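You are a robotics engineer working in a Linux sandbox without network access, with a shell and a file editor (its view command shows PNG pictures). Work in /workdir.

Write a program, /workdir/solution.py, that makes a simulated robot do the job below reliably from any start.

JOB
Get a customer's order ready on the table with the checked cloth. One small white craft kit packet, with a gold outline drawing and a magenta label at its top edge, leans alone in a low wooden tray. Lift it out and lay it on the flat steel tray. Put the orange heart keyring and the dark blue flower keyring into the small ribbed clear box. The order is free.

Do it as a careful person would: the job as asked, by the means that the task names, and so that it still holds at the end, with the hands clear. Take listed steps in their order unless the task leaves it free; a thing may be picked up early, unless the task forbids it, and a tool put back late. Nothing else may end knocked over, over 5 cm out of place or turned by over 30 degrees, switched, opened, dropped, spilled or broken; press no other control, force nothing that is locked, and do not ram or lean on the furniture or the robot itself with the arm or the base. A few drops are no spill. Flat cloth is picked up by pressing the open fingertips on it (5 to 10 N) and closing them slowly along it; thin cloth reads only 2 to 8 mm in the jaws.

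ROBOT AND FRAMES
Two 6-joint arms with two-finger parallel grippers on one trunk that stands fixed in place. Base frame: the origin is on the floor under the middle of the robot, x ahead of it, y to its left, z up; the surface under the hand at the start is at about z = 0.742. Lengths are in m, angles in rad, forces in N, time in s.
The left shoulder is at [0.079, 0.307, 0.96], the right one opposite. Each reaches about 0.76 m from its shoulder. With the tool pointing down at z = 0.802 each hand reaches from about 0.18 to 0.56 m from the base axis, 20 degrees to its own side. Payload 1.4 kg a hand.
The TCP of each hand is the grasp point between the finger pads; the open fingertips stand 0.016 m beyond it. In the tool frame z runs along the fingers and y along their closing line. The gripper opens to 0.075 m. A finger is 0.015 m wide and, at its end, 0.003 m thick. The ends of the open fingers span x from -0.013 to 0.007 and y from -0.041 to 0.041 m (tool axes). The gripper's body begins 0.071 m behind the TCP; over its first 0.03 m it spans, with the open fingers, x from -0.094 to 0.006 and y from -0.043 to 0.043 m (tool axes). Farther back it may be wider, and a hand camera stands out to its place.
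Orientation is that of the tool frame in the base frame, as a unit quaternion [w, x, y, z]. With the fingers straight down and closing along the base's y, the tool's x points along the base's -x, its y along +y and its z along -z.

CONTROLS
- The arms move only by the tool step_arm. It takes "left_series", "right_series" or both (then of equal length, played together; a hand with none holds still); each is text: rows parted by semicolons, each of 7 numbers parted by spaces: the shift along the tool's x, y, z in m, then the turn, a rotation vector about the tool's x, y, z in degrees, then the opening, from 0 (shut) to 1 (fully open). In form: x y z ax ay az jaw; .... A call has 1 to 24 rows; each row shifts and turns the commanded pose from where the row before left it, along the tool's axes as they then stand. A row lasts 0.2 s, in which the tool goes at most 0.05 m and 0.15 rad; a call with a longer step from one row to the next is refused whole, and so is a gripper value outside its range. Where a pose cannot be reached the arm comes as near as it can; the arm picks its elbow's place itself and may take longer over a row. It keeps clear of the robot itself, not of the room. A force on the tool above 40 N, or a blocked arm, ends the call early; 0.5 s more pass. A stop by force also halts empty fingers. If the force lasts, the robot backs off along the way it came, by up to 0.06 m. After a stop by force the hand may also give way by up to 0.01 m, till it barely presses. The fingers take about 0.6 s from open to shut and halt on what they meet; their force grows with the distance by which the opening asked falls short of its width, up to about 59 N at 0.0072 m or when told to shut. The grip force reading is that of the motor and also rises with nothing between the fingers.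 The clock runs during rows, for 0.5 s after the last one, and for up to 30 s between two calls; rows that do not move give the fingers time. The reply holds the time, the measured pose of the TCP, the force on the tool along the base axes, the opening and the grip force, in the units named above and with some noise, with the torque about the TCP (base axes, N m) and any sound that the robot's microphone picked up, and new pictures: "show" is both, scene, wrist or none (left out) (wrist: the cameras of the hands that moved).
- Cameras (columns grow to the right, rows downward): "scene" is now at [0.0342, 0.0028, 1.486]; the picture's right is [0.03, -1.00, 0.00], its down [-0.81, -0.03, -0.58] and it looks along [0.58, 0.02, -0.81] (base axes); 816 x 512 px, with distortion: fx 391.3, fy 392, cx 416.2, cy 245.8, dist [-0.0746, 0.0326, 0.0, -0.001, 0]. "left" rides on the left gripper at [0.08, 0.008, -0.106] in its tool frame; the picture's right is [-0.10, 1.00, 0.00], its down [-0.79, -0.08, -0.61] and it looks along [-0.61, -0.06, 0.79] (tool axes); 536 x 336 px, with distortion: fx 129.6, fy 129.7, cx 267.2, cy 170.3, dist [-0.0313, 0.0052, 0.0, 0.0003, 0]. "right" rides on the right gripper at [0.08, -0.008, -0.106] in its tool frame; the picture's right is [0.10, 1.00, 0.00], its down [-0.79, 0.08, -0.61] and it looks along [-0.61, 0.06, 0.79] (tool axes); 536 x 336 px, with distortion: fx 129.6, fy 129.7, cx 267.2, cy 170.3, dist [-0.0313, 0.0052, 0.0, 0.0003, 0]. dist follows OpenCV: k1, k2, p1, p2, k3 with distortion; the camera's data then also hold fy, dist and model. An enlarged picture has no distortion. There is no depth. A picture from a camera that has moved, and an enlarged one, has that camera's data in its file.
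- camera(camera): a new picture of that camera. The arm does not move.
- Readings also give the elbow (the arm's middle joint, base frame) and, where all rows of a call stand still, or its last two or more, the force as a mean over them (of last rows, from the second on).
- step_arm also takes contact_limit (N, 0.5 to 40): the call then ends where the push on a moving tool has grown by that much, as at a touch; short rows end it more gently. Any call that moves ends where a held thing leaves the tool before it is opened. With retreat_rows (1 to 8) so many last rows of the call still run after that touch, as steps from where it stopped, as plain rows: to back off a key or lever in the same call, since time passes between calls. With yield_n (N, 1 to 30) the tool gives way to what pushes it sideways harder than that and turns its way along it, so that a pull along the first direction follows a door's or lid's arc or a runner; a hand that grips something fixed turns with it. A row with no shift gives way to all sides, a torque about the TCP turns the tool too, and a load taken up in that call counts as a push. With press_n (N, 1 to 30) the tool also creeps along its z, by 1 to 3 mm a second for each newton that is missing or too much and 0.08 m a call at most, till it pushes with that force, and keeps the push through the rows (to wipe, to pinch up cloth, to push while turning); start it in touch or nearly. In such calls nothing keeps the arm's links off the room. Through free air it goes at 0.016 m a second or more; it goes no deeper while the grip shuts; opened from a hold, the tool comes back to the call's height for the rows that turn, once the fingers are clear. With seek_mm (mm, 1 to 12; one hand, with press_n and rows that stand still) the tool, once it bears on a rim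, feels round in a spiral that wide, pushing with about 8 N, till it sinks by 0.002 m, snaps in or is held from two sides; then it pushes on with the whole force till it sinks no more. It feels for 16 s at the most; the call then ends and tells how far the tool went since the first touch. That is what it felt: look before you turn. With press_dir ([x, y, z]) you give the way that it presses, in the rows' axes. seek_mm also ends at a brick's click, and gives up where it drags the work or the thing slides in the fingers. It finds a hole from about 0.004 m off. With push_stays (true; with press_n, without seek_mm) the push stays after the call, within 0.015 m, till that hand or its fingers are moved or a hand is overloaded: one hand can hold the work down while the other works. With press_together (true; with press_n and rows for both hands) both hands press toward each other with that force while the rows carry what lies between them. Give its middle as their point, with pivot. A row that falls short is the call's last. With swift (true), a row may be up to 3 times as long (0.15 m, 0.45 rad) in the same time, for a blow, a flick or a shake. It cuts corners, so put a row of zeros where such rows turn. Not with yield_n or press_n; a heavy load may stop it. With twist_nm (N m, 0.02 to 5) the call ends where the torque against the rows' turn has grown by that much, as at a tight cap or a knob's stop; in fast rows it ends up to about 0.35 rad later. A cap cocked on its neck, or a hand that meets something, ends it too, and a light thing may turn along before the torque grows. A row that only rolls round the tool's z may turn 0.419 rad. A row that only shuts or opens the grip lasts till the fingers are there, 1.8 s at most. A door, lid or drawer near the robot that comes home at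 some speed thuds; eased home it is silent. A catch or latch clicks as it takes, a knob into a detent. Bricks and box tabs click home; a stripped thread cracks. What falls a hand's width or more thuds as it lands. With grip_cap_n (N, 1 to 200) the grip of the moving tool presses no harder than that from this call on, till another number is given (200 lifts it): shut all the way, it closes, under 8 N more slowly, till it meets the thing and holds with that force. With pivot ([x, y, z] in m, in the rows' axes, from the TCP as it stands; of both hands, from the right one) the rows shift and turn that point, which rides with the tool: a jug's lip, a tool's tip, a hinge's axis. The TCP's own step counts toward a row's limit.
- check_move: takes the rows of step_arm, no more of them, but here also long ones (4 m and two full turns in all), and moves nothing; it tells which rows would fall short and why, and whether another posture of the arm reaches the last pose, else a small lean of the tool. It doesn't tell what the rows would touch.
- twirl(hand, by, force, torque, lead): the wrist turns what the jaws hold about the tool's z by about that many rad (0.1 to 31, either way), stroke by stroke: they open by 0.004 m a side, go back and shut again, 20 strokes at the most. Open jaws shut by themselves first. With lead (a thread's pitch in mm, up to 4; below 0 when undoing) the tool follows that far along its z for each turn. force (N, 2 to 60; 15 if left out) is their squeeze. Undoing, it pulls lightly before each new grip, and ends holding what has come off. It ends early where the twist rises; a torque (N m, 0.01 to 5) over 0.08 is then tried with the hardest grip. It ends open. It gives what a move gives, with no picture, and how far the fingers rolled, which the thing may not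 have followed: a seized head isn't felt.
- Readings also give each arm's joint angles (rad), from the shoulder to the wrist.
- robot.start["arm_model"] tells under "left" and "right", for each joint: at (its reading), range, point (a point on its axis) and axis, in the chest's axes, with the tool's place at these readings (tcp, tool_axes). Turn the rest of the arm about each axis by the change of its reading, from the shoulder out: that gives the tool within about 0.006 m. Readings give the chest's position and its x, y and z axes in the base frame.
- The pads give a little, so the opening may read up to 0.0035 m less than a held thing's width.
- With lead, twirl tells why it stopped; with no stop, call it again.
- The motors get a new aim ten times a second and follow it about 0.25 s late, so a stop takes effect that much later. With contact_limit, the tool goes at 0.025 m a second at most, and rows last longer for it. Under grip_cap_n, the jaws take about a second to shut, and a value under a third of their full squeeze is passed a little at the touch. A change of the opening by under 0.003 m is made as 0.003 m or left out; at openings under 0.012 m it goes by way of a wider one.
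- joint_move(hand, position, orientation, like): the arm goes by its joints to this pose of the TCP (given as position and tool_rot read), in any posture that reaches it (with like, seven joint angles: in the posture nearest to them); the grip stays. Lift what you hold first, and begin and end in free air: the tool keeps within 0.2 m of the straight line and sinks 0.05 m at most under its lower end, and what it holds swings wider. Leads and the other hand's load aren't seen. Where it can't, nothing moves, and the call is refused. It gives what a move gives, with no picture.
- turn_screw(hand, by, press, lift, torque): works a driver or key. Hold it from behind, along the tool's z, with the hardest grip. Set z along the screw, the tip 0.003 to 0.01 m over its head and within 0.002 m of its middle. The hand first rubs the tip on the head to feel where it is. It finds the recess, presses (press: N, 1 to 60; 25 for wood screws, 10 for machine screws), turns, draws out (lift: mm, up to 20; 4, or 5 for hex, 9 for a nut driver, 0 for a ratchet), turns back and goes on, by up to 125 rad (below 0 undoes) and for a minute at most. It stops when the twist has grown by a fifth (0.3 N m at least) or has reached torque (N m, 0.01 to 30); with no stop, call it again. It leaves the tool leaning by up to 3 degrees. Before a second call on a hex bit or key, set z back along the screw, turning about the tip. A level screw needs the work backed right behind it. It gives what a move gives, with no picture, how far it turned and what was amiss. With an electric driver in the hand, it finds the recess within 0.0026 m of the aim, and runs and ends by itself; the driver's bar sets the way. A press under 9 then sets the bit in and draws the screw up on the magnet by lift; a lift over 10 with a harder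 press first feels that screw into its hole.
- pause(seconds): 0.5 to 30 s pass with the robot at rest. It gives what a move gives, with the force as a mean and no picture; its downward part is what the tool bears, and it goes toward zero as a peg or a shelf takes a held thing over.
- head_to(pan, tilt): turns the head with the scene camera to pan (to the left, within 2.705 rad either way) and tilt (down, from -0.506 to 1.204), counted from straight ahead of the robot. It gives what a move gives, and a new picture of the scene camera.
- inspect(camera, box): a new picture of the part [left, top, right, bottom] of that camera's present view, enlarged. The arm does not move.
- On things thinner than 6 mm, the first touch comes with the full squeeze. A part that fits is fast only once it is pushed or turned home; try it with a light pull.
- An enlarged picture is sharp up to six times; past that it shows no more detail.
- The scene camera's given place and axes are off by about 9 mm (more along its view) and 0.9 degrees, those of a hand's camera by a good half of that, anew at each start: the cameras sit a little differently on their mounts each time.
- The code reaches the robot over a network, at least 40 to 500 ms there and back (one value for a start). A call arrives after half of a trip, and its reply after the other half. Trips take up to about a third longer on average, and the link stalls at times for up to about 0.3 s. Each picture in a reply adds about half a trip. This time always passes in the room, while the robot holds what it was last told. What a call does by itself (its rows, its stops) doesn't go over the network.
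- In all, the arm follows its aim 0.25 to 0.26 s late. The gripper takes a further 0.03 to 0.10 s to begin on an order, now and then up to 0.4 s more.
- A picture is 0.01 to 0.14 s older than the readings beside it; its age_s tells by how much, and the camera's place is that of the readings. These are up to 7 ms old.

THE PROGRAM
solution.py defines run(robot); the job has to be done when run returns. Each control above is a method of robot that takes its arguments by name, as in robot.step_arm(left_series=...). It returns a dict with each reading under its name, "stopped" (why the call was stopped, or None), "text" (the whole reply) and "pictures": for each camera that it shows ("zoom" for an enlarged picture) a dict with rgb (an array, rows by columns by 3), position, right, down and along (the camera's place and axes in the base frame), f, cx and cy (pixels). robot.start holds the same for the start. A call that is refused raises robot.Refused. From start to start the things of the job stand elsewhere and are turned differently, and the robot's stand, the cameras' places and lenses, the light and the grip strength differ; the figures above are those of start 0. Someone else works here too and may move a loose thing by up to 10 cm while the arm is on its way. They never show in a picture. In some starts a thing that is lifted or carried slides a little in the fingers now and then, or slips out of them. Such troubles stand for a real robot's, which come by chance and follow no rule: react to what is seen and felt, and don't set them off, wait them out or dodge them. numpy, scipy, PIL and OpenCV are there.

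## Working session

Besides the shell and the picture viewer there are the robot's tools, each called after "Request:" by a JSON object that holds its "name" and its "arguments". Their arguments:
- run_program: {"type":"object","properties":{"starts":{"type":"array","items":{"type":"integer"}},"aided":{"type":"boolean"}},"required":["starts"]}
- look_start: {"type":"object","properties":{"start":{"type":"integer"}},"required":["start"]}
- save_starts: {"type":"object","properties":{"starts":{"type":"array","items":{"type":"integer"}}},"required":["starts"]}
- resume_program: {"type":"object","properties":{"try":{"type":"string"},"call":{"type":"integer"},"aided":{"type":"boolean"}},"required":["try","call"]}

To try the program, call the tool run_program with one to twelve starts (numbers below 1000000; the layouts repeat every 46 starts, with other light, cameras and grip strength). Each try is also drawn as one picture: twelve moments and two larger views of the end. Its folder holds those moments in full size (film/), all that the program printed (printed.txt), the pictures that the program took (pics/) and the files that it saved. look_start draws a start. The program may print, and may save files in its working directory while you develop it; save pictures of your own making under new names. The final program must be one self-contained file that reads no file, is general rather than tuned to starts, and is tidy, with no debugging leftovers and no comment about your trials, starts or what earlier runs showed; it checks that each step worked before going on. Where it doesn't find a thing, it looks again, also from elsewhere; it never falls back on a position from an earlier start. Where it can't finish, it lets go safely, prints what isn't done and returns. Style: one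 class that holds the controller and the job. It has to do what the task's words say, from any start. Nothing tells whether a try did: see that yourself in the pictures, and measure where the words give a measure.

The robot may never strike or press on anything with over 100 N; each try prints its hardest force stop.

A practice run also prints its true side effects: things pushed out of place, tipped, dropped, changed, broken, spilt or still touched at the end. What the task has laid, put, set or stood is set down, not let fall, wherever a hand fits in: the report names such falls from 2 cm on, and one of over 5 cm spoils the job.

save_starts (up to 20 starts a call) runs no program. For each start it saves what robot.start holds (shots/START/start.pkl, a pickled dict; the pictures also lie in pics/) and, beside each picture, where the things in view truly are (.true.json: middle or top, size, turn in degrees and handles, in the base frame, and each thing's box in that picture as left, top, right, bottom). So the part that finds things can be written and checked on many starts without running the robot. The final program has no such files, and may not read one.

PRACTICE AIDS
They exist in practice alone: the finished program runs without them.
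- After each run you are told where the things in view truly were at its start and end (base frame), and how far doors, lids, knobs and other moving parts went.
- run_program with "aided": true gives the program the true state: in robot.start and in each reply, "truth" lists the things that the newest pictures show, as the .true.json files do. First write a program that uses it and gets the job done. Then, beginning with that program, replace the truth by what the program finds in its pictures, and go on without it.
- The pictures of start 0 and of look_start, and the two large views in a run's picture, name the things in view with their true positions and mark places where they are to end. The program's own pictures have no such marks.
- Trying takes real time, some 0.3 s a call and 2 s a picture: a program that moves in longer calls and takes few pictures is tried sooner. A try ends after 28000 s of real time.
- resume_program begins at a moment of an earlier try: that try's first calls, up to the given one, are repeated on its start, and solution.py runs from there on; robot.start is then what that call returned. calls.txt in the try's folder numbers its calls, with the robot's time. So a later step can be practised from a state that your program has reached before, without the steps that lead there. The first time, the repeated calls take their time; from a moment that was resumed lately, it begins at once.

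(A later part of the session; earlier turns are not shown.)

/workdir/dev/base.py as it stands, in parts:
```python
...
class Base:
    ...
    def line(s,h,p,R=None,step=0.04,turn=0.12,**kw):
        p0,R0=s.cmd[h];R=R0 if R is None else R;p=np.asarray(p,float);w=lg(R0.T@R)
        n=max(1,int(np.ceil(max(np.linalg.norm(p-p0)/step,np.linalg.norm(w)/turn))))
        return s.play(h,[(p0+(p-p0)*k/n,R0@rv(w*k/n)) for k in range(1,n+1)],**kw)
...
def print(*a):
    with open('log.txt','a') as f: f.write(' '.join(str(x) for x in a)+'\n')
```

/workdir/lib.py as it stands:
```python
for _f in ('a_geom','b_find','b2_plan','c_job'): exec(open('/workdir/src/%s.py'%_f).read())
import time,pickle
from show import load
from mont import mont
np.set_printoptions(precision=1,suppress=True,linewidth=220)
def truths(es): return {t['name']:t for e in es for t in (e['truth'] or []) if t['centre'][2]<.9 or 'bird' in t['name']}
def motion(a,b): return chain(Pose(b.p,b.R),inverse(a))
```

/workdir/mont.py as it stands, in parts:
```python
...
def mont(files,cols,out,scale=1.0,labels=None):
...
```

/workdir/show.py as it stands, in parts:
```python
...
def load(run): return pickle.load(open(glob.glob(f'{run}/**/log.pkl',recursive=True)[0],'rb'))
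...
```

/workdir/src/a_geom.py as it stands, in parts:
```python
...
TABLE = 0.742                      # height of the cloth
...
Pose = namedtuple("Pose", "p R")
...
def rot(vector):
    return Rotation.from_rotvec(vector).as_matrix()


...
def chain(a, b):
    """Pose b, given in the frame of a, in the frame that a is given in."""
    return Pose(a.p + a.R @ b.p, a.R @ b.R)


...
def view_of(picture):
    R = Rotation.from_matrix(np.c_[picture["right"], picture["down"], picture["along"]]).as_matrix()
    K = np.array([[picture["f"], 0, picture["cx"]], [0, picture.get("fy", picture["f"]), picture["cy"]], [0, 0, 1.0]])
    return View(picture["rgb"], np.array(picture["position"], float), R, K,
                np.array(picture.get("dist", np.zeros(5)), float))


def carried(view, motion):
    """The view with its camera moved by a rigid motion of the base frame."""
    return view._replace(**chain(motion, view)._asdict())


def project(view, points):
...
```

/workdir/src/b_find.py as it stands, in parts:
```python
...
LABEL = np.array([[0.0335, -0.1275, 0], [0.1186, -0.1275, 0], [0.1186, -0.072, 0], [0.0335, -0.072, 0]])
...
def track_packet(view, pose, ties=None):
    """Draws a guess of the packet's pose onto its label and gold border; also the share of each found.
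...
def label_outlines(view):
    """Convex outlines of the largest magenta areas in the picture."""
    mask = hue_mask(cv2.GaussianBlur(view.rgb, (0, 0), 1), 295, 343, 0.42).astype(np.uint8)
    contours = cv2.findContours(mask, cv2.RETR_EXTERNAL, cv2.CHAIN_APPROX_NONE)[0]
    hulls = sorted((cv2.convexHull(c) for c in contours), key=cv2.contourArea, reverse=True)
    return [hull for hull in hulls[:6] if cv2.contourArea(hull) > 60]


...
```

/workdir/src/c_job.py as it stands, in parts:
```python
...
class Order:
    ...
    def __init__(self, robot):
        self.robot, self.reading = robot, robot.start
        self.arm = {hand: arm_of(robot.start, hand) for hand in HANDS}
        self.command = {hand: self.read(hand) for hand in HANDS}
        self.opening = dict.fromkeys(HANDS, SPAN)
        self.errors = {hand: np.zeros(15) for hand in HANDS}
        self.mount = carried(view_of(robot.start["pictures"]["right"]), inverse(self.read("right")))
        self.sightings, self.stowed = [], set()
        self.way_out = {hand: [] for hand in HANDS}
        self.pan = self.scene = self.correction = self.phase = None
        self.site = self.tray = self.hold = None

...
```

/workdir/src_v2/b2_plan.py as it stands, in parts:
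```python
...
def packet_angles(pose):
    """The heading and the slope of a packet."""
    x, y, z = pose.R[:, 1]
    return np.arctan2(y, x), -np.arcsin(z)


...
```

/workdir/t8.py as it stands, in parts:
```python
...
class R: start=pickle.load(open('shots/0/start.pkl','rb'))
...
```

```bash
cd /workdir && sed -n '1,400p' runs/019_start69/log.txt | grep -v fit_errors | cut -c1-165 | sed -n '12,150p'
```

```text
16 31s follow<travel<calibrate r [ 466.9 -279.3  881.3] F [ 0.  1. -0.] open 75.1 0N  
18 34s follow<travel<calibrate r [ 466.7 -278.4  882.2] F [ 4.  0. -1.] open 75.1 0N  
20 36s follow<travel<calibrate r [ 426.6 -219.8  871.9] F [-5. -2. -2.] open 75.1 0N  
   find_charm None
   find_charm flower[ 465.2 -141.3  207. ]
   find_charm None
   find_charm flower[ 466.3 -143.3  201. ]
   find_charm heart[ 403.8 -245.    80.2]
   find_charm flower[ 464.3 -144.5  201. ]
   find_charm heart[ 403.  -246.    77.9]
   find_charm flower[ 463.6 -141.8  207. ]
   find_charm heart[ 409.1 -250.2  307.1]
   find_charm flower[ 466.8 -144.2   72. ]
   find_charm heart[ 403.3 -244.6   77.9]
   find_charm flower[ 463.6 -140.5  204. ]
   find_charm heart[ 401.5 -243.6   75.6]
   find_charm flower[ 461.2 -141.1  201. ]
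   squares_off [ 0. -0.]
22 42s follow<travel<park r [ 247.8 -504.7  965.3] F [ 1.  0. -1.] open 75.1 0N  
23 44s follow<travel<park r [ 200.2 -518.6  980.1] F [ 3. -2.  1.] open 75.1 0N  
   find_box [ 537.  -314.    13.9]
   find_charm heart[ 403.9 -246.2   77.9]
   find_charm flower[ 465.  -141.6  207. ]
25 51s follow<travel<pick_charm r [ 403.8 -276.9  838. ] F [-3. -0.  0.] open 65.0 0N  
26 52s follow<travel<pick_charm r [ 404.4 -244.2  827.9] F [1. 0. 1.] open 65.0 0N  
   find_charm heart[ 403.5 -245.    77.9]
29 53s follow<settle<pick_charm r [ 405.4 -242.8  770.3] F [ 2. -0.  1.] open 65.0 0N  
30 54s follow<settle<pick_charm r [ 402.2 -242.3  769.6] F [ 3.  0. -2.] open 65.0 0N  
31 55s follow<settle<pick_charm r [ 402.9 -243.5  772.5] F [ 3.  1. -2.] open 65.0 0N  
   settled [-1.1 -0.5 -0.6] [ 0.1  0.2 -0.3] q [ 10.  27. 120.  24.  77. -67.]
32 56s follow<settle<pick_charm r [ 401.9 -242.9  757.4] F [-3. -0.  5.] open 65.0 0N  
   settled [-2.1  0.1  0.3] [-0.2  0.2 -0.1] q [ 11.  30. 121.  21.  78. -67.]
33 58s grip<pick_charm<stow r [ 402.9 -243.3  757.1] F [-3. -1.  4.] open 43.0 17N  
34 60s follow<rise<drop_charm r [ 404.6 -243.4  831.6] F [ 1.  0. -2.] open 43.0 17N  
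35 62s follow<travel<drop_charm r [ 537.6 -318.6  833.5] F [-7.  0. -0.] open 43.0 17N  
   find_box [ 534.  -316.    11.5]
38 64s follow<settle<drop_charm r [ 535.9 -321.8  822.4] F [-2. -0.  2.] open 43.0 17N  
   settled [ 1.  -1.3  0.9] [ 0.2 -0.1  0.3] q [   1.   45.   76.   54.   87. -100.]
39 66s follow<drop_charm<stow r [ 534.7 -321.1  771. ] F [-0. -1.  3.] open 43.0 17N  
40 66s grip<drop_charm<stow r [ 533.6 -320.9  770. ] F [-4. -0.  1.] open 50.0 0N  
41 68s follow<drop_charm<stow r [ 533.8 -320.4  849.3] F [ 1.  0. -2.] open 50.0 0N  
   shows_in_box True
44 70s follow<rise<park r [ 532.8 -321.4  871.8] F [ 1. -0. -2.] open 50.0 0N  
45 75s follow<travel<park r [ 289.7 -518.2  958.7] F [ 6. -4.  2.] open 50.0 0N  
46 78s follow<travel<park r [ 198.3 -518.2  981.4] F [ 2. -2.  1.] open 50.0 0N  
   find_box [ 537.  -314.    13.5]
   find_charm heart[ 540.1 -328.6  100.8]
   find_charm flower[ 465.  -141.6  207. ]
48 85s follow<travel<pick_charm r [ 457.5 -264.3  856. ] F [-5. -0.  1.] open 61.0 0N  
49 87s follow<travel<pick_charm r [ 459.8 -146.4  829.3] F [-3. -1.  1.] open 61.0 0N  
   find_charm flower[ 464.8 -141.3  201. ]
52 89s follow<settle<pick_charm r [ 460.3 -146.4  771.6] F [-0. -2.  2.] open 61.0 0N  
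53 90s follow<settle<pick_charm r [ 461.2 -145.4  772.1] F [-4. -1.  1.] open 61.0 0N  
54 90s follow<settle<pick_charm r [ 463.2 -142.6  773.3] F [-1. -1.  1.] open 61.0 0N  
55 91s follow<settle<pick_charm r [ 463.3 -144.9  773.9] F [ 3.  1. -2.] open 61.0 0N  
   settled [ 0.8 -0.1  0.4] [0.1 0.  0. ] q [ 19.  36. 107.  16.  75. -35.]
56 92s follow<settle<pick_charm r [ 462.  -144.7  758.8] F [-0. -1.  3.] open 61.0 0N  
   settled [-0.5  0.1  1.3] [-0.  -0.1  0. ] q [ 20.  37. 108.  13.  76. -35.]
57 95s grip<pick_charm<stow r [ 461.9 -144.8  758.4] F [-2. -2.  4.] open 39.2 16N  
58 96s follow<rise<drop_charm r [ 462.4 -145.5  833.9] F [ 2.  1. -2.] open 36.5 0N  
59 97s follow<travel<drop_charm r [ 461.6 -145.8  833.8] F [-0. -0. -2.] open 22.0 0N  stopped in row 1 (right hand): the held thing left the tool; the commanded pos
60 98s grip<holding<stow r [ 460.9 -146.5  832.5] F [ 3.  0. -1.] open 5.8 0N  
61 99s follow<travel<put_back r [ 462.4 -143.9  835.1] F [ 0. -1.  1.] open 0.0 13N  
62 100s follow<settle<put_back r [ 463.4 -142.8  764.3] F [-3. -2.  6.] open 0.0 12N  
63 101s follow<settle<put_back r [ 463.9 -144.1  764.3] F [-4. -0.  6.] open 0.0 12N  
64 102s follow<settle<put_back r [ 463.8 -143.5  763.9] F [-3. -0.  8.] open 0.0 13N  
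65 103s follow<settle<put_back r [ 464.7 -144.8  763.9] F [1. 0. 9.] open 0.0 13N  
   settled [2.8 0.  3.6] [ 0.2 -0.5 -0.2] q [ 19.  37. 107.  13.  76. -35.]
66 104s grip<put_back<stow r [ 465.8 -143.9  765.6] F [1. 0. 1.] open 12.1 0N  right hand out of reach, approached as far as the arm can: row 1 (row 1: the arm can't
Setback: the right hand was stopped: out of reach
67 105s follow<rise<park r [ 453.6 -149.2  848.8] F [ 1.  0. -2.] open 12.1 0N  
68 111s follow<travel<park r [ 272.7 -505.   937.9] F [ 2. -1. -2.] open 12.1 0N  
69 112s follow<travel<park r [ 190.6 -528.1  965.9] F [ 2. -3.  1.] open 12.1 0N  
   find_box [ 537.  -314.    13.9]
   find_charm heart[ 540.1 -328.6  100.8]
   find_charm flower[ 470.4 -131.7  192. ]
71 119s follow<travel<pick_charm r [ 452.2 -137.8  807. ] F [-4. -1.  0.] open 61.0 0N  
   find_charm flower[ 470.6 -131.3  192. ]
74 121s follow<settle<pick_charm r [ 466.4 -136.9  758.3] F [-1.  0.  2.] open 61.0 0N  
75 121s follow<settle<pick_charm r [ 465.8 -135.2  759.3] F [ 5.  2. -2.] open 61.0 0N  
76 122s follow<settle<pick_charm r [ 463.6 -136.3  762.1] F [ 2.  0. -2.] open 61.0 0N  
77 123s follow<settle<pick_charm r [ 464.1 -136.1  763.9] F [ 4.  1. -2.] open 61.0 0N  
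   settled [-3.8 -1.7 -9.5] [ 0.6 -1.2 -0. ] q [ 21.  36. 109.   9.  79. -25.]
78 124s follow<settle<pick_charm r [ 461.2 -137.1  757.1] F [-5. -4. 12.] open 61.0 0N  
79 125s follow<settle<pick_charm r [ 460.6 -137.1  755.3] F [-7. -4. 17.] open 61.0 0N  
80 126s follow<settle<pick_charm r [ 460.4 -136.8  755.4] F [-9. -4. 17.] open 61.0 0N  
81 127s follow<settle<pick_charm r [ 461.3 -137.4  755.4] F [-9. -3. 18.] open 61.0 0N  
   settled [-6.5 -3.  -2.1] [-0.2  0.2 -0.1] q [ 21.  38. 108.  10.  79. -25.]
82 131s grip<pick_charm<stow r [ 469.1 -132.5  755.6] F [-4. -2. 16.] open 31.1 16N  
83 132s grip<pick_charm<stow r [ 469.6 -132.3  758.6] F [1. 0. 2.] open 43.0 0N  right hand out of reach, approached as far as the arm can: row 1 (row 1: the arm can
Setback: the right hand was stopped: out of reach
84 133s follow<rise<park r [ 450.3 -139.8  836.1] F [ 3.  2. -3.] open 43.0 0N  
85 138s follow<travel<park r [ 183.  -528.1  952.6] F [ 2. -2. -1.] open 43.0 0N  
   find_box [ 536.  -315.    16.2]
   find_charm heart[ 540.1 -328.5  100.8]
   find_charm flower[ 484.4 -115.5  222. ]
87 145s follow<travel<pick_charm r [ 459.4 -310.7  839.5] F [-0. -0.  1.] open 61.0 0N  
88 147s follow<travel<pick_charm r [ 469.1 -123.5  797.7] F [-3. -2.  0.] open 61.0 0N  
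   find_charm flower[ 484.6 -114.8  225. ]
91 149s follow<settle<pick_charm r [ 475.6 -121.7  757.8] F [-0. -1.  8.] open 61.0 0N  
92 150s follow<settle<pick_charm r [ 475.4 -122.2  757. ] F [-5. -2. 10.] open 61.0 0N  
93 151s follow<settle<pick_charm r [ 475.7 -122.4  757.1] F [-1. -1. 11.] open 61.0 0N  
94 152s follow<settle<pick_charm r [ 475.5 -121.8  757. ] F [-3. -3. 11.] open 61.0 1N  
   settled [ -8.5  -2.8 -16.4] [ 0.5 -0.6  0. ] q [ 21.  43.  98.  23.  69. -58.]
95 152s follow<settle<pick_charm r [ 476.2 -121.4  755.4] F [-6. -4. 20.] open 61.4 1N  
96 154s follow<settle<pick_charm r [ 476.1 -121.5  755.6] F [-5. -5. 21.] open 61.2 1N  
97 155s follow<settle<pick_charm r [ 476.1 -121.8  755.1] F [-8. -6. 20.] open 61.2 0N  
98 156s follow<settle<pick_charm r [ 475.4 -121.5  755.1] F [-8. -5. 21.] open 61.2 1N  
   settled [-8.6 -2.6 -2.4] [ 0.4 -0.2 -0.2] q [ 21.  43.  97.  23.  69. -58.]
99 159s grip<pick_charm<stow r [ 474.8 -120.9  755. ] F [-6. -4. 20.] open 39.4 16N  
100 161s follow<rise<drop_charm r [ 459.5 -127.7  796.8] F [-3. -1. -1.] open 39.2 16N  
101 165s follow<travel<drop_charm r [ 522.8 -322.4  811.1] F [-8.  1.  1.] open 39.2 17N  
   find_box None
   find_box [ 551.  -378.    25.1]
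104 168s follow<travel<drop_charm r [ 541.3 -384.8  809.3] F [-8.  2.  1.] open 39.4 17N  
   find_box None
   find_box None
107 170s grip<holding<stow r [ 541.1 -384.6  808.7] F [-1.  0.  2.] open 39.4 23N  
108 171s follow<rise<put_back r [ 537.7 -384.6  808.7] F [3. 0. 1.] open 39.4 22N  
109 174s follow<travel<put_back r [ 450.8 -126.2  793.1] F [-1. -0.  1.] open 39.4 22N  
110 176s follow<settle<put_back r [ 453.4 -127.   760.8] F [-0.  0.  1.] open 39.4 22N  stopped in row 4 (right hand): the force on the tool passed its limit at 40 N
Setback: the right hand was stopped: stopped in row 4 (right hand): the force on the tool passed its limit at 40 N (the readings are from after the stop); the comman
111 176s grip<holding<attempt r [ 453.4 -127.   760.8] F [-0.  1.  1.] open 39.4 22N  
112 178s follow<rise<park r [ 451.8 -128.   867.9] F [ 0.  0. -3.] open 39.4 22N  
113 183s follow<travel<park r [ 280.8 -496.3  958.7] F [ 2. -2.  2.] open 39.4 22N  
114 185s follow<travel<park r [ 198.2 -516.6  980.6] F [-0.  2. -2.] open 39.4 23N  
   find_box [ 566.  -408.    32.2]
   find_charm heart[ 571.1 -412.2  119.2]
   find_charm None
116 191s follow<travel<stow r [ 565.7 -409.3  872.3] F [-2.  0. -1.] open 75.1 0N  heard: thud, thud
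   find_charm heart[ 568.2 -405.2  119.2]
   find_charm None
   shows_in_box False
Setback: the dark blue flower keyring doesn't show in the box
121 197s follow<travel<park r [ 199.8 -518.5  980.1] F [ 3. -3.  2.] open 75.1 0N  
   find_box [ 567.  -408.    33.2]
   find_charm heart[ 571.5 -412.3  123.8]
   find_charm None
125 206s follow<travel<stow r [ 564.7 -411.7  872. ] F [-11.   3.  -1.] open 75.1 0N  
```

```bash
cd /workdir && grep -c 'fingers missed' runs/01[2-6]_*/log.txt | grep -v ':0'; diff <(sed -n '/^HEART/,/^def ring/p' runs/016_start47/solution.py) <(sed -n '/^HEART/,/^def ring/p' solution.py); for s in 111 46 64 66; do echo == $s; grep -A12 'Setback: the fingers missed' runs/019_start$s/log.txt | grep -E 'find_charm' | head -3 | cut -c1-170;  done; grep -n '^66\b\|^ *66[ .:]' runs/019_start69/calls.txt | cut -c1-600; head -5 runs/019_start69/calls.txt | cut -c1-300
```

```text
runs/012_start2/log.txt:1
runs/012_start4/log.txt:2
runs/012_start6/log.txt:2
runs/012_start7/log.txt:3
runs/015_start56/log.txt:1
runs/016_start48/log.txt:1
runs/016_start55/log.txt:1
runs/016_start61/log.txt:1
7c7
<                5, 0.027, [(90, 0, 0.039, 0.05), (54, 0, 0.039, 0), (126, 0, 0.039, 0)])
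---
>                5, 0.0275, [(90, 0, 0.039, 0.05), (54, 0, 0.039, 0), (126, 0, 0.039, 0)])
10c10
< def ring_contrast(view, charm, middle, yaw):
---
> def ring_direction(view, charm, middle):
== 111
   find_charm heart[ 395.3 -239.5  142.1]
   find_charm flower[ 506.8 -340.3   60. ]
   find_charm flower[ 507.1 -340.1   57. ]
== 46
   find_charm heart[ 415.1 -247.5  327.7]
   find_charm flower[ 524.5 -195.2   27. ]
   find_charm heart[ 414.6 -246.8  327.7]
== 64
   find_charm heart[ 523.5 -286.2  302.5]
   find_charm flower[ 535.7 -107.3  324. ]
   find_charm flower[ 536.3 -107.1  324. ]
== 66
   find_charm heart[ 412.  -237.2  341.5]
   find_charm flower[ 435.  -139.1   12. ]
   find_charm flower[ 435.1 -138.6   12. ]
66:66 104.0 s step_arm
1 3.2 s step_arm
2 4.4 s head_to
3 4.5 s inspect
4 4.9 s inspect
5 6.5 s inspect
```

```bash
cd /workdir && grep -v fit_errors runs/019_start70/log.txt | cut -c1-150 | sed -n '/squares_off/,$p' | head -130
```

```text
   squares_off [ 0. -0.]
22 43s follow<travel<park r [ 248.7 -498.9  965.3] F [ 5. -3.  0.] open 74.9 0N  
23 44s follow<travel<park r [ 198.5 -519.2  978.3] F [ 2. -1. -1.] open 74.9 0N  
   find_box [ 505. -280.    0.]
   find_charm heart[ 342.7 -145.5  265.9]
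   find_charm flower[ 517.4 -176.     0. ]
25 51s follow<travel<pick_charm r [ 365.9 -267.   865.2] F [1. 0. 3.] open 65.0 0N  
26 53s follow<travel<pick_charm r [ 341.9 -150.8  828.1] F [ 2. -0.  2.] open 65.0 0N  
   find_charm heart[ 342.5 -144.8  265.9]
29 55s follow<settle<pick_charm r [ 341.7 -151.2  771.9] F [-4. -2.  2.] open 65.0 0N  
   settled [-0.3 -0.5 -1.2] [-0.  -0.   0.1] q [ 30.  26. 123.  21.  81. -55.]
30 56s follow<settle<pick_charm r [ 341.4 -149.9  760.6] F [-2. -1.  7.] open 65.0 0N  
31 57s follow<settle<pick_charm r [ 341.9 -150.8  760.6] F [-0. -1.  9.] open 64.7 0N  
32 58s follow<settle<pick_charm r [ 342.3 -150.7  760.6] F [-2. -1. 11.] open 64.7 0N  
33 59s follow<settle<pick_charm r [ 341.9 -150.8  760. ] F [-3. -2. 13.] open 64.7 0N  
   settled [-0.1 -0.2  2.9] [-0.1  0.1 -0.3] q [ 30.  28. 123.  19.  81. -55.]
34 64s grip<pick_charm<stow r [ 345.2 -151.3  759.5] F [-3. -1. 13.] open 57.2 16N  
35 66s grip<pick_charm<stow r [ 338.  -151.8  761.9] F [-2.  0.  4.] open 68.6 0N  right hand out of reach, approached as far as the arm can: row 1 (r
Setback: the right hand was stopped: out of reach
36 67s follow<rise<park r [ 327.7 -156.7  851.1] F [ 1. -0. -3.] open 68.9 0N  
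37 72s follow<travel<park r [ 270.1 -467.1  926. ] F [ 0. -0. -2.] open 68.9 0N  
38 74s follow<travel<park r [ 188.9 -525.4  954.7] F [ 0.  1. -2.] open 68.9 0N  
   find_box [ 506.  -280.    -1.1]
   find_charm heart[ 342.7 -145.5  263.6]
   find_charm flower[ 517.5 -176.     0. ]
40 82s follow<travel<pick_charm r [ 355.2 -272.5  838.5] F [ 0. -1.  1.] open 65.0 0N  
41 84s follow<travel<pick_charm r [ 333.8 -153.6  809. ] F [ 0. -0.  3.] open 65.0 0N  
   find_charm heart[ 342.6 -145.   263.6]
44 86s follow<settle<pick_charm r [ 344.9 -148.3  759.9] F [-3. -1.  6.] open 64.7 0N  
45 86s follow<settle<pick_charm r [ 344.9 -148.4  761. ] F [ 2.  2. -0.] open 65.0 0N  
46 87s follow<settle<pick_charm r [ 344.8 -150.1  761.9] F [ 1.  1. -0.] open 65.0 0N  
47 88s follow<settle<pick_charm r [ 344.9 -150.4  764.8] F [ 1.  2. -0.] open 65.0 0N  
   settled [ 3.   0.4 -8.3] [ 1.4 -3.2 -0.3] q [ 30.  26. 126.  14.  82. -53.]
48 89s follow<settle<pick_charm r [ 345.1 -150.4  758.4] F [-7. -3. 16.] open 64.5 0N  
49 90s follow<settle<pick_charm r [ 345.1 -150.1  757.8] F [-8. -2. 23.] open 64.5 0N  
50 91s follow<settle<pick_charm r [ 345.8 -149.8  758.2] F [-8. -3. 23.] open 64.5 0N  
51 92s follow<settle<pick_charm r [ 345.8 -149.8  758.2] F [-9. -2. 24.] open 64.5 0N  
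   settled [3.9 1.  1.1] [ 0.8 -2.5 -0.2] q [ 30.  28. 125.  14.  82. -53.]
52 97s grip<pick_charm<stow r [ 346.8 -149.6  758.1] F [-9. -2. 23.] open 62.9 18N  
53 99s grip<pick_charm<stow r [ 337.4 -149.9  761.8] F [-1.  0.  3.] open 74.6 0N  right hand out of reach, approached as far as the arm can: row 1 (r
Setback: the right hand was stopped: out of reach
54 100s follow<rise<park r [ 330.9 -154.   839. ] F [ 0. -1. -3.] open 74.9 0N  
55 106s follow<travel<park r [ 275.9 -469.4  916. ] F [ 3. -3. -1.] open 74.9 0N  
56 108s follow<travel<park r [ 192.4 -524.4  949.4] F [-1.  1. -3.] open 74.9 0N  
   find_box [ 505. -280.    0.]
   find_charm heart[ 342.6 -145.5  263.6]
   find_charm flower[ 517.3 -176.     0. ]
58 115s follow<travel<pick_charm r [ 359.6 -287.   830.5] F [1. 0. 2.] open 64.7 0N  
59 117s follow<travel<pick_charm r [ 336.6 -154.3  794.5] F [2. 0. 1.] open 64.7 0N  
   find_charm heart[ 342.4 -145.2  263.6]
62 119s follow<settle<pick_charm r [ 346.7 -148.7  760.6] F [0. 1. 2.] open 64.7 0N  stopped in row 2 (right hand): the force on the tool passed its l
Setback: the right hand was stopped: stopped in row 2 (right hand): the force on the tool passed its limit at 40 N (the readings are from after the st
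63 120s follow<rise<park r [ 346.2 -149.4  869.9] F [-0.  1. -3.] open 64.7 0N  
64 126s follow<travel<park r [ 282.6 -465.4  952.1] F [ 1. -1. -1.] open 64.7 0N  
65 128s follow<travel<park r [ 199.9 -520.2  980.4] F [-1.  4. -4.] open 64.7 0N  
   find_box [ 506.  -280.     1.1]
   find_charm heart[ 342.8 -145.4  265.9]
   find_charm flower[ 517.7 -176.     0. ]
69 137s follow<travel<pick_charm r [ 366.  -267.7  864.7] F [ 1. -0.  3.] open 64.7 0N  
70 139s follow<travel<pick_charm r [ 341.  -152.6  827.3] F [3. 0. 1.] open 64.7 0N  
   find_charm heart[ 342.3 -144.9  263.6]
73 141s follow<settle<pick_charm r [ 339.3 -150.1  771.2] F [-0. -0.  2.] open 64.7 0N  
74 141s follow<settle<pick_charm r [ 339.8 -152.4  771.2] F [-1.  0. -1.] open 64.7 0N  
75 142s follow<settle<pick_charm r [ 340.7 -151.6  772.6] F [-2. -1.  2.] open 64.7 0N  
   settled [-1.  -0.8 -0.5] [-0.1  0.2 -0.1] q [ 30.  26. 123.  21.  82. -53.]
76 144s follow<settle<pick_charm r [ 340.7 -151.6  761.2] F [-2. -0.  8.] open 64.7 0N  
77 144s follow<settle<pick_charm r [ 340.8 -151.5  760.7] F [-3. -2. 11.] open 64.5 0N  
78 145s follow<settle<pick_charm r [ 340.3 -151.4  760.5] F [-5. -2. 14.] open 64.5 0N  
79 146s follow<settle<pick_charm r [ 340.4 -151.5  760.5] F [-4. -1. 13.] open 64.5 0N  
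   settled [-1.2 -0.8  3.4] [-0.2  0.1 -0. ] q [ 30.  28. 123.  19.  82. -53.]
80 152s grip<pick_charm<stow r [ 344.1 -151.4  759.9] F [-3. -1. 13.] open 54.1 16N  
81 154s grip<pick_charm<stow r [ 330.7 -152.1  762.9] F [-2.  1.  2.] open 65.8 0N  
Setback: the fingers missed the orange heart keyring
82 155s follow<rise<park r [ 330.9 -154.9  869.9] F [-1.  0. -3.] open 66.0 0N  
83 161s follow<travel<park r [ 279.5 -462.9  952.9] F [-2.  2. -3.] open 66.0 0N  
84 163s follow<travel<park r [ 198.7 -521.7  980.2] F [ 0.  2. -2.] open 66.0 0N  
   find_box [ 506. -280.    0.]
   find_charm heart[ 339.1 -145.7  261.3]
   find_charm flower[ 517.3 -175.8    0. ]
88 172s follow<travel<pick_charm r [ 363.9 -267.3  865.3] F [ 1. -1.  2.] open 66.0 0N  
89 175s follow<travel<pick_charm r [ 336.  -151.6  826.3] F [-2. -1.  2.] open 66.0 0N  
   find_charm heart[ 338.8 -145.2  263.6]
92 176s follow<settle<pick_charm r [ 336.8 -151.5  771.7] F [-2. -2.  2.] open 66.0 0N  
93 177s follow<settle<pick_charm r [ 333.6 -153.7  769.6] F [-3. -2.  2.] open 66.0 0N  
94 178s follow<settle<pick_charm r [ 338.1 -149.7  773.4] F [ 1. -1. -2.] open 66.0 0N  
   settled [-0.1  1.3  0.3] [0.1 0.3 0.4] q [ 30.  26. 123.  21.  81. -53.]
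95 179s follow<settle<pick_charm r [ 337.2 -151.   760.9] F [-2. -1.  8.] open 65.8 0N  
96 180s follow<settle<pick_charm r [ 337.7 -150.9  760.4] F [-6. -2. 10.] open 65.8 0N  
97 181s follow<settle<pick_charm r [ 337.3 -150.7  760.2] F [-6. -2. 12.] open 65.8 0N  
98 182s follow<settle<pick_charm r [ 337.7 -151.5  760.3] F [-2.  0. 14.] open 65.8 0N  
   settled [-0.5 -0.4  3.2] [-0.4  0.2 -0.1] q [ 30.  28. 124.  19.  82. -52.]
99 187s grip<pick_charm<stow r [ 343.  -150.9  760. ] F [-3.  1. 12.] open 52.3 17N  
100 190s grip<pick_charm<stow r [ 338.8 -151.5  761.8] F [-0.  1.  0.] open 64.0 0N  
Setback: the fingers missed the orange heart keyring
101 191s follow<rise<park r [ 337.5 -154.4  870. ] F [ 1.  1. -3.] open 64.0 0N  
102 196s follow<travel<park r [ 280.7 -464.4  954.7] F [-3.  4. -3.] open 64.0 0N  
103 199s follow<travel<park r [ 201.  -522.3  981.6] F [ 2. -1. -0.] open 64.0 0N  
   find_box [ 506.  -280.    -1.1]
   find_charm heart[ 340.1 -146.1  263.6]
   find_charm flower[ 517.4 -176.     0. ]
107 207s follow<travel<pick_charm r [ 363.  -268.1  864.4] F [-1.  0.  1.] open 64.0 0N  
108 210s follow<travel<pick_charm r [ 336.7 -152.3  827.1] F [ 0. -1.  1.] open 64.0 0N  
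   find_charm heart[ 339.6 -145.4  261.3]
111 211s follow<settle<pick_charm r [ 337.3 -151.2  771.5] F [-1. -1.  3.] open 64.0 0N  
112 212s follow<settle<pick_charm r [ 336.  -152.5  771.5] F [-0.  1. -0.] open 64.0 0N  
113 213s follow<settle<pick_charm r [ 338.4 -151.5  772.8] F [-3. -1.  0.] open 64.0 0N  
   settled [-0.2 -0.3 -0.3] [-0.2  0.2 -0. ] q [ 30.  26. 123.  21.  82. -50.]
114 214s follow<settle<pick_charm r [ 336.9 -152.4  761.4] F [-2. -1.  8.] open 64.0 0N  
115 215s follow<settle<pick_charm r [ 337.2 -152.1  761.1] F [-5. -3. 10.] open 63.7 0N  
116 216s follow<settle<pick_charm r [ 337.1 -152.3  760.7] F [-5. -1. 12.] open 63.7 0N  
117 216s follow<settle<pick_charm r [ 336.2 -152.7  760.4] F [-4.  0. 13.] open 63.7 0N  
   settled [-2.4 -1.5  3.3] [-0.3  0.5 -0.2] q [ 30.  28. 124.  18.  82. -50.]
118 222s grip<pick_charm<stow r [ 340.9 -151.8  760.3] F [-4. -2. 12.] open 48.1 16N  
119 224s grip<pick_charm<stow r [ 339.1 -153.2  761.8] F [-0.  0.  1.] open 60.1 0N  
Setback: the fingers missed the orange heart keyring
120 225s follow<rise<park r [ 336.9 -154.   871.2] F [ 0. -0. -2.] open 60.1 0N  
121 231s follow<travel<park r [ 281.5 -464.2  954.9] F [ 3. -1. -0.] open 60.1 0N  
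122 233s follow<travel<park r [ 200.1 -521.7  980.1] F [-0.  3. -3.] open 60.1 0N  
   find_box [ 505. -280.    0.]
   find_charm heart[ 340.5 -146.3  263.6]
   find_charm flower[ 517.3 -176.     0. ]
124 240s follow<travel<pick_charm r [ 516.9 -172.7  829.2] F [ 4. -0.  1.] open 60.1 0N  
   find_charm flower[ 517.8 -175.6    3. ]
127 242s follow<settle<pick_charm r [ 514.5 -176.9  771.4] F [-1. -0.  2.] open 60.1 0N  
128 242s follow<settle<pick_charm r [ 512.2 -176.2  768.8] F [-11.  -4.   2.] open 60.1 0N  
129 243s follow<settle<pick_charm r [ 515.4 -175.2  773.4] F [-5. -2. -2.] open 60.1 0N  
   settled [-0.6  0.5  0.3] [-0.2  0.3  0.1] q [16. 54. 72. 39. 94. 13.]
130 244s follow<settle<pick_charm r [ 516.6 -174.9  760.6] F [2. 0. 3.] open 60.1 0N  
131 245s follow<settle<pick_charm r [ 516.5 -175.4  760.5] F [6. 2. 6.] open 59.8 0N  
132 246s follow<settle<pick_charm r [ 516.3 -176.3  759.6] F [2. 1. 6.] open 60.1 0N  
```

```bash
cd /workdir && cat show.py mont.py; python3 - <<'EOF'
from lib import *
es=load('runs/019_start70')
for e in es[:24]: print(e['n'],e['tag'],list(e['pics']),[p['rgb'].shape for p in e['pics'].values()])
EOF
```

```text
import sys,pickle,glob,cv2,numpy as np
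from mont import mont
def load(run): return pickle.load(open(glob.glob(f'{run}/**/log.pkl',recursive=True)[0],'rb'))
if __name__=='__main__':
    # show.py cols scale tags(comma) runs...
    ims=[];lab=[]
    for run in sys.argv[4:]:
        for e in load(run):
            if e['tag'] in sys.argv[3].split(',') or sys.argv[3]=='all':
                for c,p in e['pics'].items(): ims.append(p['rgb'][:,:,::-1].copy());lab.append(run.split('start')[-1]+' '+e['tag'])
    mont(ims,int(sys.argv[1]),'/tmp/m.png',float(sys.argv[2]),lab)
import sys,cv2,numpy as np
def mont(files,cols,out,scale=1.0,labels=None):
    ims=[cv2.imread(f) if isinstance(f,str) else f for f in files]
    h=max(i.shape[0] for i in ims); w=max(i.shape[1] for i in ims)
    rows=(len(ims)+cols-1)//cols
    M=np.zeros((rows*h,cols*w,3),np.uint8)
    for k,i in enumerate(ims):
        i=i.copy()
        if labels: cv2.putText(i,str(labels[k]),(5,20),0,0.7,(0,255,255),2)
        M[k//cols*h:k//cols*h+i.shape[0],k%cols*w:k%cols*w+i.shape[1]]=i
    if scale!=1: M=cv2.resize(M,None,fx=scale,fy=scale,interpolation=cv2.INTER_AREA if scale<1 else cv2.INTER_CUBIC)
    cv2.imwrite(out,M)
if __name__=='__main__':
    mont(sys.argv[4:],int(sys.argv[2]),sys.argv[1],float(sys.argv[3]),[f.split('/')[-1][:12] if 'shots' not in f else f.split('/')[1] for f in sys.argv[4:]])
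2 aim_head ['scene'] [(512, 816, 3)]
3 aim_head ['zoom'] [(510, 816, 3)]
4 see_tray ['zoom'] [(510, 816, 3)]
5 see_small_things ['zoom'] [(510, 816, 3)]
8 sight ['right'] [(336, 536, 3)]
10 sight ['right'] [(336, 536, 3)]
12 sight ['right'] [(336, 536, 3)]
15 sight ['right'] [(336, 536, 3)]
17 sight ['right'] [(336, 536, 3)]
19 sight ['right'] [(336, 536, 3)]
21 sight ['right'] [(336, 536, 3)]
24 see_small_things ['zoom'] [(510, 816, 3)]
27 sight ['right'] [(336, 536, 3)]
28 pick_charm ['zoom'] [(332, 536, 3)]
39 see_small_things ['zoom'] [(510, 816, 3)]
42 sight ['right'] [(336, 536, 3)]
43 pick_charm ['zoom'] [(332, 536, 3)]
57 see_small_things ['zoom'] [(510, 816, 3)]
60 sight ['right'] [(336, 536, 3)]
61 pick_charm ['zoom'] [(332, 536, 3)]
66 aim_head ['scene'] [(512, 816, 3)]
67 aim_head ['zoom'] [(510, 816, 3)]
68 see_small_things ['zoom'] [(510, 816, 3)]
71 sight ['right'] [(336, 536, 3)]
```

```bash
cd /workdir && python3 - <<'EOF'
from lib import *
es=load('runs/019_start70')
ims=[]
for n in (2,24,27,28):
    e=[e for e in es if e['n']==n][0]; p=list(e['pics'].values())[0]; im=p['rgb'][:,:,::-1].copy()
    if n==24:
        v=carried(view_of(p),Pose(*e['state']['correction']))
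        for x in (.30,.32,.34):
            a=project(v,[[x,-.3,TABLE],[x,-.2,TABLE]]).astype(int); cv2.line(im,tuple(a[0]),tuple(a[1]),(0,0,255),1); cv2.putText(im,str(x),tuple(a[0]),0,.4,(0,0,255))
    ims.append(im)
mont(ims,2,'/tmp/m.png',1)
EOF
```

```text
(no output)
```

View /tmp/m.png

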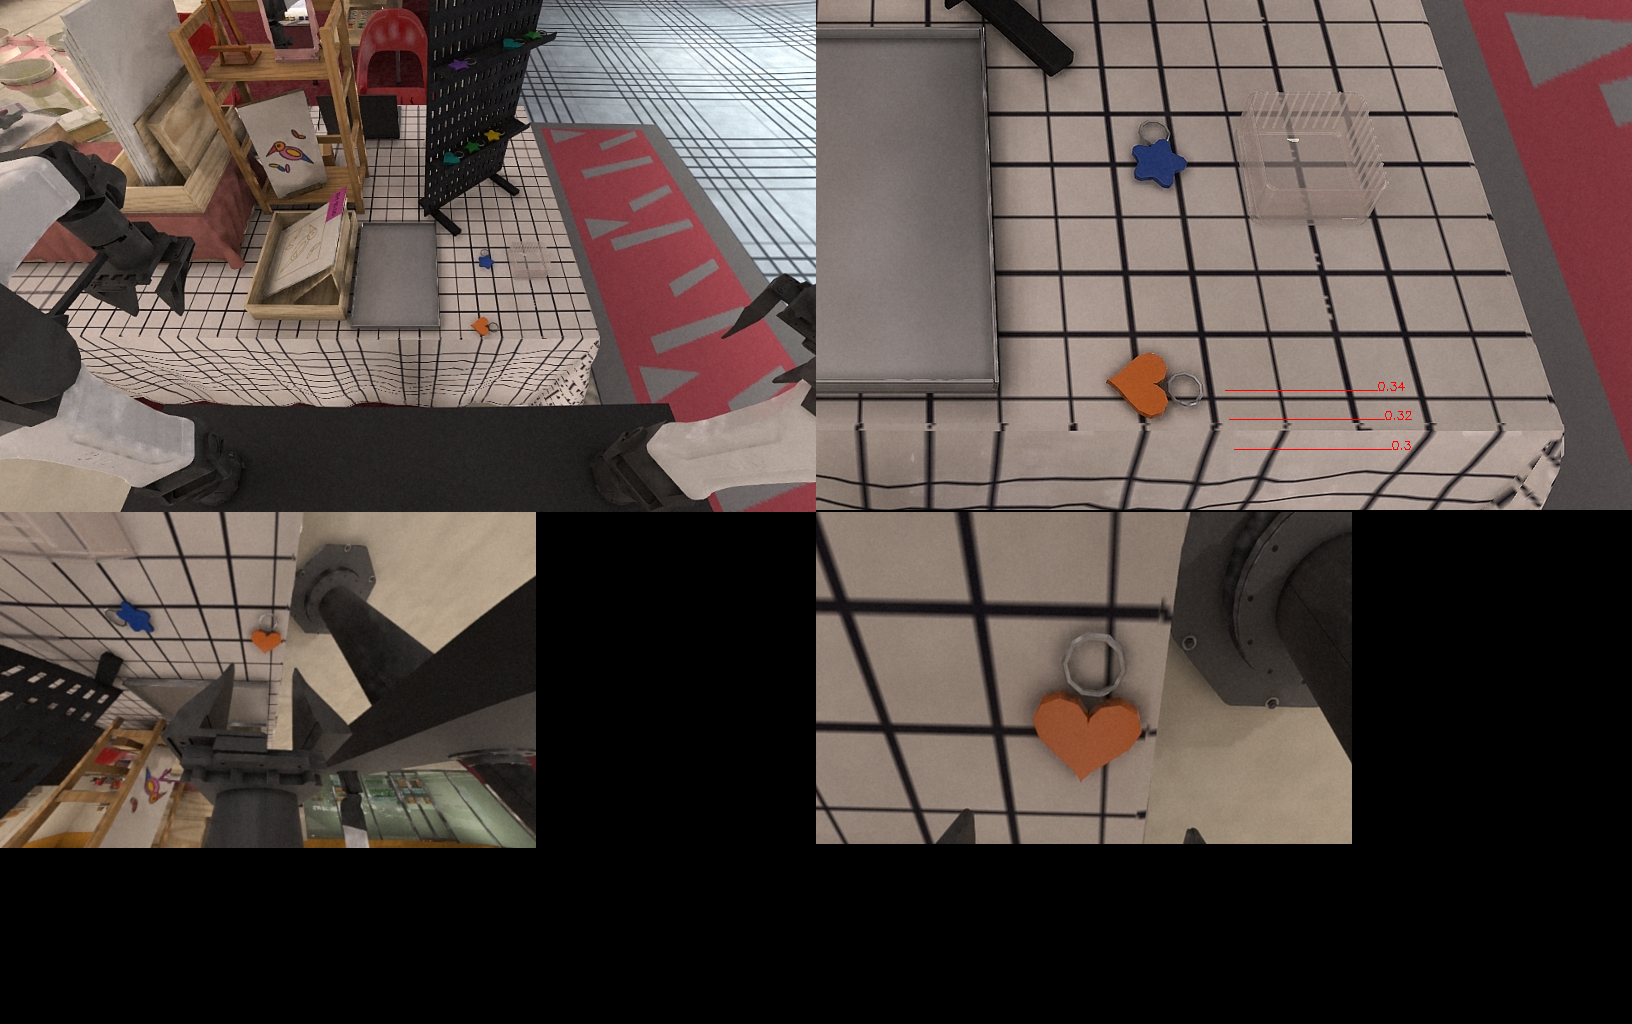

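```bash
cd /workdir && grep -rh "out of reach" runs/*/log.txt runs/*/printed.txt runs/*/calls.txt 2>/dev/null | grep -v Setback | cut -c1-420 | sort | uniq | head -12; python3 - <<'EOF'
from lib import *
es=load('runs/019_start70')
for e in es:
    if 'reach' in e['r']['text']: print(e['r']['text'][:900]); break
es=load('runs/019_start99')
ims=[]
for e in es:
    if e['tag']=='see_packet': ims.append(e['pics']['zoom']['rgb'][:,:,::-1].copy())
mont([ims[0],ims[3]],2,'/tmp/m.png',1)
EOF
```

```text
35 66s grip<pick_charm<stow r [ 338.  -151.8  761.9] F [-2.  0.  4.] open 68.6 0N  right hand out of reach, approached as far as the arm can: row 1 (row 1: the arm can't take that pose from this posture; short by 0.0 m and 0.052 rad)
53 99s grip<pick_charm<stow r [ 337.4 -149.9  761.8] F [-1.  0.  3.] open 74.6 0N  right hand out of reach, approached as far as the arm can: row 1 (row 1: the arm can't take that pose from this posture; short by 0.0 m and 0.052 rad)
66 104s grip<put_back<stow r [ 465.8 -143.9  765.6] F [1. 0. 1.] open 12.1 0N  right hand out of reach, approached as far as the arm can: row 1 (row 1: the arm can't take that pose from this posture; short by 0.0 m and 0.052 rad)
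83 132s grip<pick_charm<stow r [ 469.6 -132.3  758.6] F [1. 0. 2.] open 43.0 0N  right hand out of reach, approached as far as the arm can: row 1 (row 1: the arm can't take that pose from this posture; short by 0.0 m and 0.07 rad)
right hand out of reach, approached as far as the arm can: row 1 (row 1: joint 4 at its end (1 is at the shoulder); short by 0.022 m and 0.0 rad)
right hand out of reach, approached as far as the arm can: row 1 (row 1: the arm can't take that pose from this posture; short by 0.014 m and 0.0 rad)
right hand out of reach, approached as far as the arm can: row 1 (row 1: the arm can't take that pose from this posture; short by 0.032 m and 0.0 rad)
right hand out of reach, approached as far as the arm can: row 1 (row 1: the arm can't take that pose from this posture; short by 0.038 m and 0.017 rad)
right hand out of reach, approached as far as the arm can: row 4 (row 4: the arm can't take that pose from this posture; short by 0.037 m and 0.0 rad)
```

View /tmp/m.png

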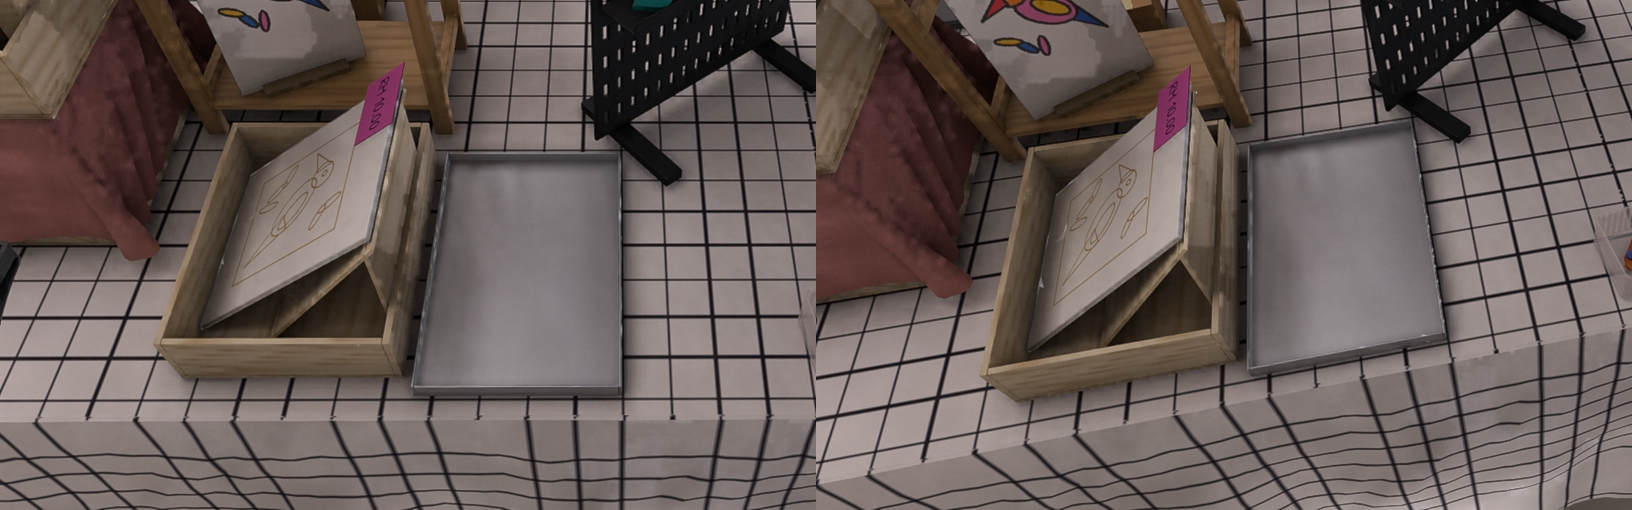

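```bash
cd /workdir && cat > t18.py <<'EOF'
from lib import *
es=load('runs/019_start99')
for e in [e for e in es if e['tag']=='see_packet'][:5:3]:
    view=carried(view_of(e['pics']['zoom']),Pose(*e['state']['correction']))
    print([t for t in e['truth'] if 'small batik' in t['name']][0]['centre'], e['state']['tray'])
    for hull in label_outlines(view)[:4]:
        corners = cv2.approxPolyDP(hull, 0.03 * cv2.arcLength(hull, True), True)[::-1, 0].astype(float)
        print(cv2.contourArea(hull),corners.tolist())
        for turn in range(4 if len(corners) == 4 else 0):
            _, turns, shifts, errors = cv2.solvePnPGeneric(LABEL, np.roll(corners, turn, 0), view.K, view.dist, flags=cv2.SOLVEPNP_IPPE)
            for r,t in zip(turns,shifts):
                g=chain(view, Pose(t.ravel(), rot(r.ravel())))
                if g.R[:, 2] @ (view.p - g.p) > 0 and TABLE - 0.1 < g.p[2] < TABLE + 0.4:
                    f=track_packet(view,g); print('  ',1e3*g.p,np.degrees(packet_angles(g)),'->',1e3*f[0].p,np.degrees(packet_angles(f[0])),f[1:])
EOF
python3 t18.py; grep -h -m1 "find_packet \[" runs/01[569]_*/log.txt
```

```text
[0.58, 0.317, 0.827] [0.6 0.1 0. ]
1877.0 [[369.0, 85.0], [356.0, 143.0], [391.0, 122.0], [403.0, 64.0]]
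   [783.7 175.6 897.9] [-91.9 -36.4] -> [735.1 157.4 946.9] [-90.5 -36.9] (np.float64(0.9583333333333334), np.float64(0.0))
   [799.1 181.5 880.8] [-29.7  15. ] -> [764.6 167.9 914.4] [-30.6  14.4] (np.float64(0.7291666666666666), np.float64(0.008928571428571428))
   [471.6 183.2 964.1] [170.9  23.7] -> [442.7 170.5 997.7] [171.7  21.6] (np.float64(0.8958333333333334), np.float64(0.017857142857142856))
   [610.1 233.8 828.4] [147.   55.7] -> [596.7 227.2 844.3] [145.3  56.6] (np.float64(0.7291666666666666), np.float64(0.08928571428571429))
   [637.1 337.1 774. ] [88.1 36.4] -> [578.4 314.6 831.2] [89.8 37.2] (np.float64(0.8958333333333334), np.float64(0.38392857142857145))
   [618.4 330.2 790.4] [150.3 -15. ] -> [560.  308.8 849.2] [151.4 -15.4] (np.float64(0.6875), np.float64(0.14285714285714285))
   [713.8 242.6 937. ] [ -9.1 -23.7] -> [682.7 233.5 962.2] [ -8.1 -21.5] (np.float64(0.875), np.float64(0.0))
   [ 576.   189.4 1072.9] [-33.  -55.7] -> [ 562.6  186.1 1086.9] [-32.3 -55.8] (np.float64(0.7916666666666666), np.float64(0.008928571428571428))
66.0 [[262.0, 25.0], [263.0, 27.0], [267.0, 27.0], [266.0, 17.0], [264.0, 14.0], [262.0, 14.0]]
[0.58, 0.317, 0.827] [0.6 0.1 0. ]
1733.5 [[343.0, 93.0], [338.0, 149.0], [369.0, 124.0], [373.0, 68.0]]
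   [782.3 176.3 898.5] [-91.3 -36.2] -> [740.  159.2 942. ] [-91.  -36.7] (np.float64(0.9166666666666666), np.float64(0.0))
   [797.4 182.7 881.7] [-28.2  15.2] -> [768.4 170.6 911.9] [-29.1  14.4] (np.float64(0.7291666666666666), np.float64(0.0))
   [473.1 183.  964.2] [170.2  22.5] -> [444.6 168.5 994.7] [171.4  22.1] (np.float64(0.9166666666666666), np.float64(0.026785714285714284))
   [612.1 237.5 828. ] [144.3  54.8] -> [594.  229.4 844.5] [144.8  54.7] (np.float64(0.7291666666666666), np.float64(0.07142857142857142))
   [633.9 338.6 777.6] [88.7 36.2] -> [578.9 314.6 831.3] [89.5 37.2] (np.float64(0.8333333333333334), np.float64(0.19642857142857142))
   [615.4 331.3 793.8] [151.8 -15.2] -> [546.3 302.1 862.6] [153.1 -15. ] (np.float64(0.625), np.float64(0.10714285714285714))
   [715.1 241.7 933.9] [ -9.8 -22.5] -> [682.3 230.7 964. ] [ -8.6 -21.6] (np.float64(0.7916666666666666), np.float64(0.017857142857142856))
   [ 576.4  184.4 1070.6] [-35.7 -54.8] -> [ 536.   171.6 1105.9] [-37.  -57.2] (np.float64(0.7916666666666666), np.float64(0.017857142857142856))
1065.0 [[252.0, 0.0], [208.0, 0.0], [201.0, 7.0], [207.0, 15.0], [230.0, 22.0], [248.0, 21.0], [259.0, 13.0]]
63.5 [[224.0, 43.0], [225.0, 47.0], [229.0, 52.0], [231.0, 51.0], [231.0, 45.0], [227.0, 39.0], [225.0, 39.0]]
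   find_packet [575.9 211.1 826.4] [89.6 37.2] [100.  94.]
   find_packet [569.1 316.  827.8] [89.6 37.2] [96. 88.]
   find_packet [574.5 217.5 826.3] [89.5 37.2] [100.  95.]
   find_packet [488.5 213.4 829.2] [89.4 37.3] [81. 95.]
   find_packet [475.4 217.  828.1] [89.4 37.3] [98. 94.]
   find_packet [535.6 272.6 827.4] [89.6 37.1] [100.  94.]
   find_packet [480.8 271.7 828.9] [89.5 37.2] [96. 87.]
   find_packet [586.  274.  826.2] [89.6 37.1] [100.  95.]
   find_packet [526.4 215.2 827.4] [89.5 37.2] [90. 91.]
   find_packet [589.2 269.5 827.4] [89.6 37.1] [98. 95.]
   find_packet [574.8 267.5 828.1] [89.6 37.1] [98. 89.]
   find_packet [540.9 263.6 827.2] [89.5 37.2] [100.  95.]
   find_packet [534.8 220.8 827.7] [89.5 37.2] [96. 92.]
   find_packet [532.1 263.3 827.3] [89.6 37.1] [100.  78.]
   find_packet [575.5 273.7 827.1] [89.5 37.1] [98. 95.]
   find_packet [577.3 316.6 827.2] [89.6 37.1] [98. 89.]
   find_packet [586.7 218.6 826.7] [89.6 37.1] [100.  95.]
   find_packet [582.6 219.2 826.7] [89.6 37.2] [100.  85.]
   find_packet [539.3 320.3 827.5] [89.6 37.2] [100.  91.]
   find_packet [593.8 257.6 826.4] [89.5 37.2] [100.  95.]
   find_packet [535.5 261.9 828.4] [89.7 37.1] [94. 79.]
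   find_packet [525.3 211.  828.1] [89.5 37.2] [88. 94.]
   find_packet [531.  266.5 828.1] [89.5 37.2] [96. 88.]
   find_packet [527.8 313.4 828. ] [89.6 37.2] [98. 80.]
   find_packet [594.9 272.7 827.5] [89.6 37.1] [96. 79.]
   find_packet [529.3 268.2 828. ] [89.7 37.1] [81. 54.]
   find_packet [533.4 217.9 829. ] [89.5 37.2] [71. 87.]
   find_packet [517.4 267.2 828. ] [89.5 37.2] [94. 93.]
   find_packet [528.4 259.2 828.1] [89.5 37.1] [98. 82.]
   find_packet [580.6 214.1 827.7] [89.5 37.2] [98. 81.]
   find_packet [533.1 207.4 828. ] [89.5 37.2] [92. 93.]
```

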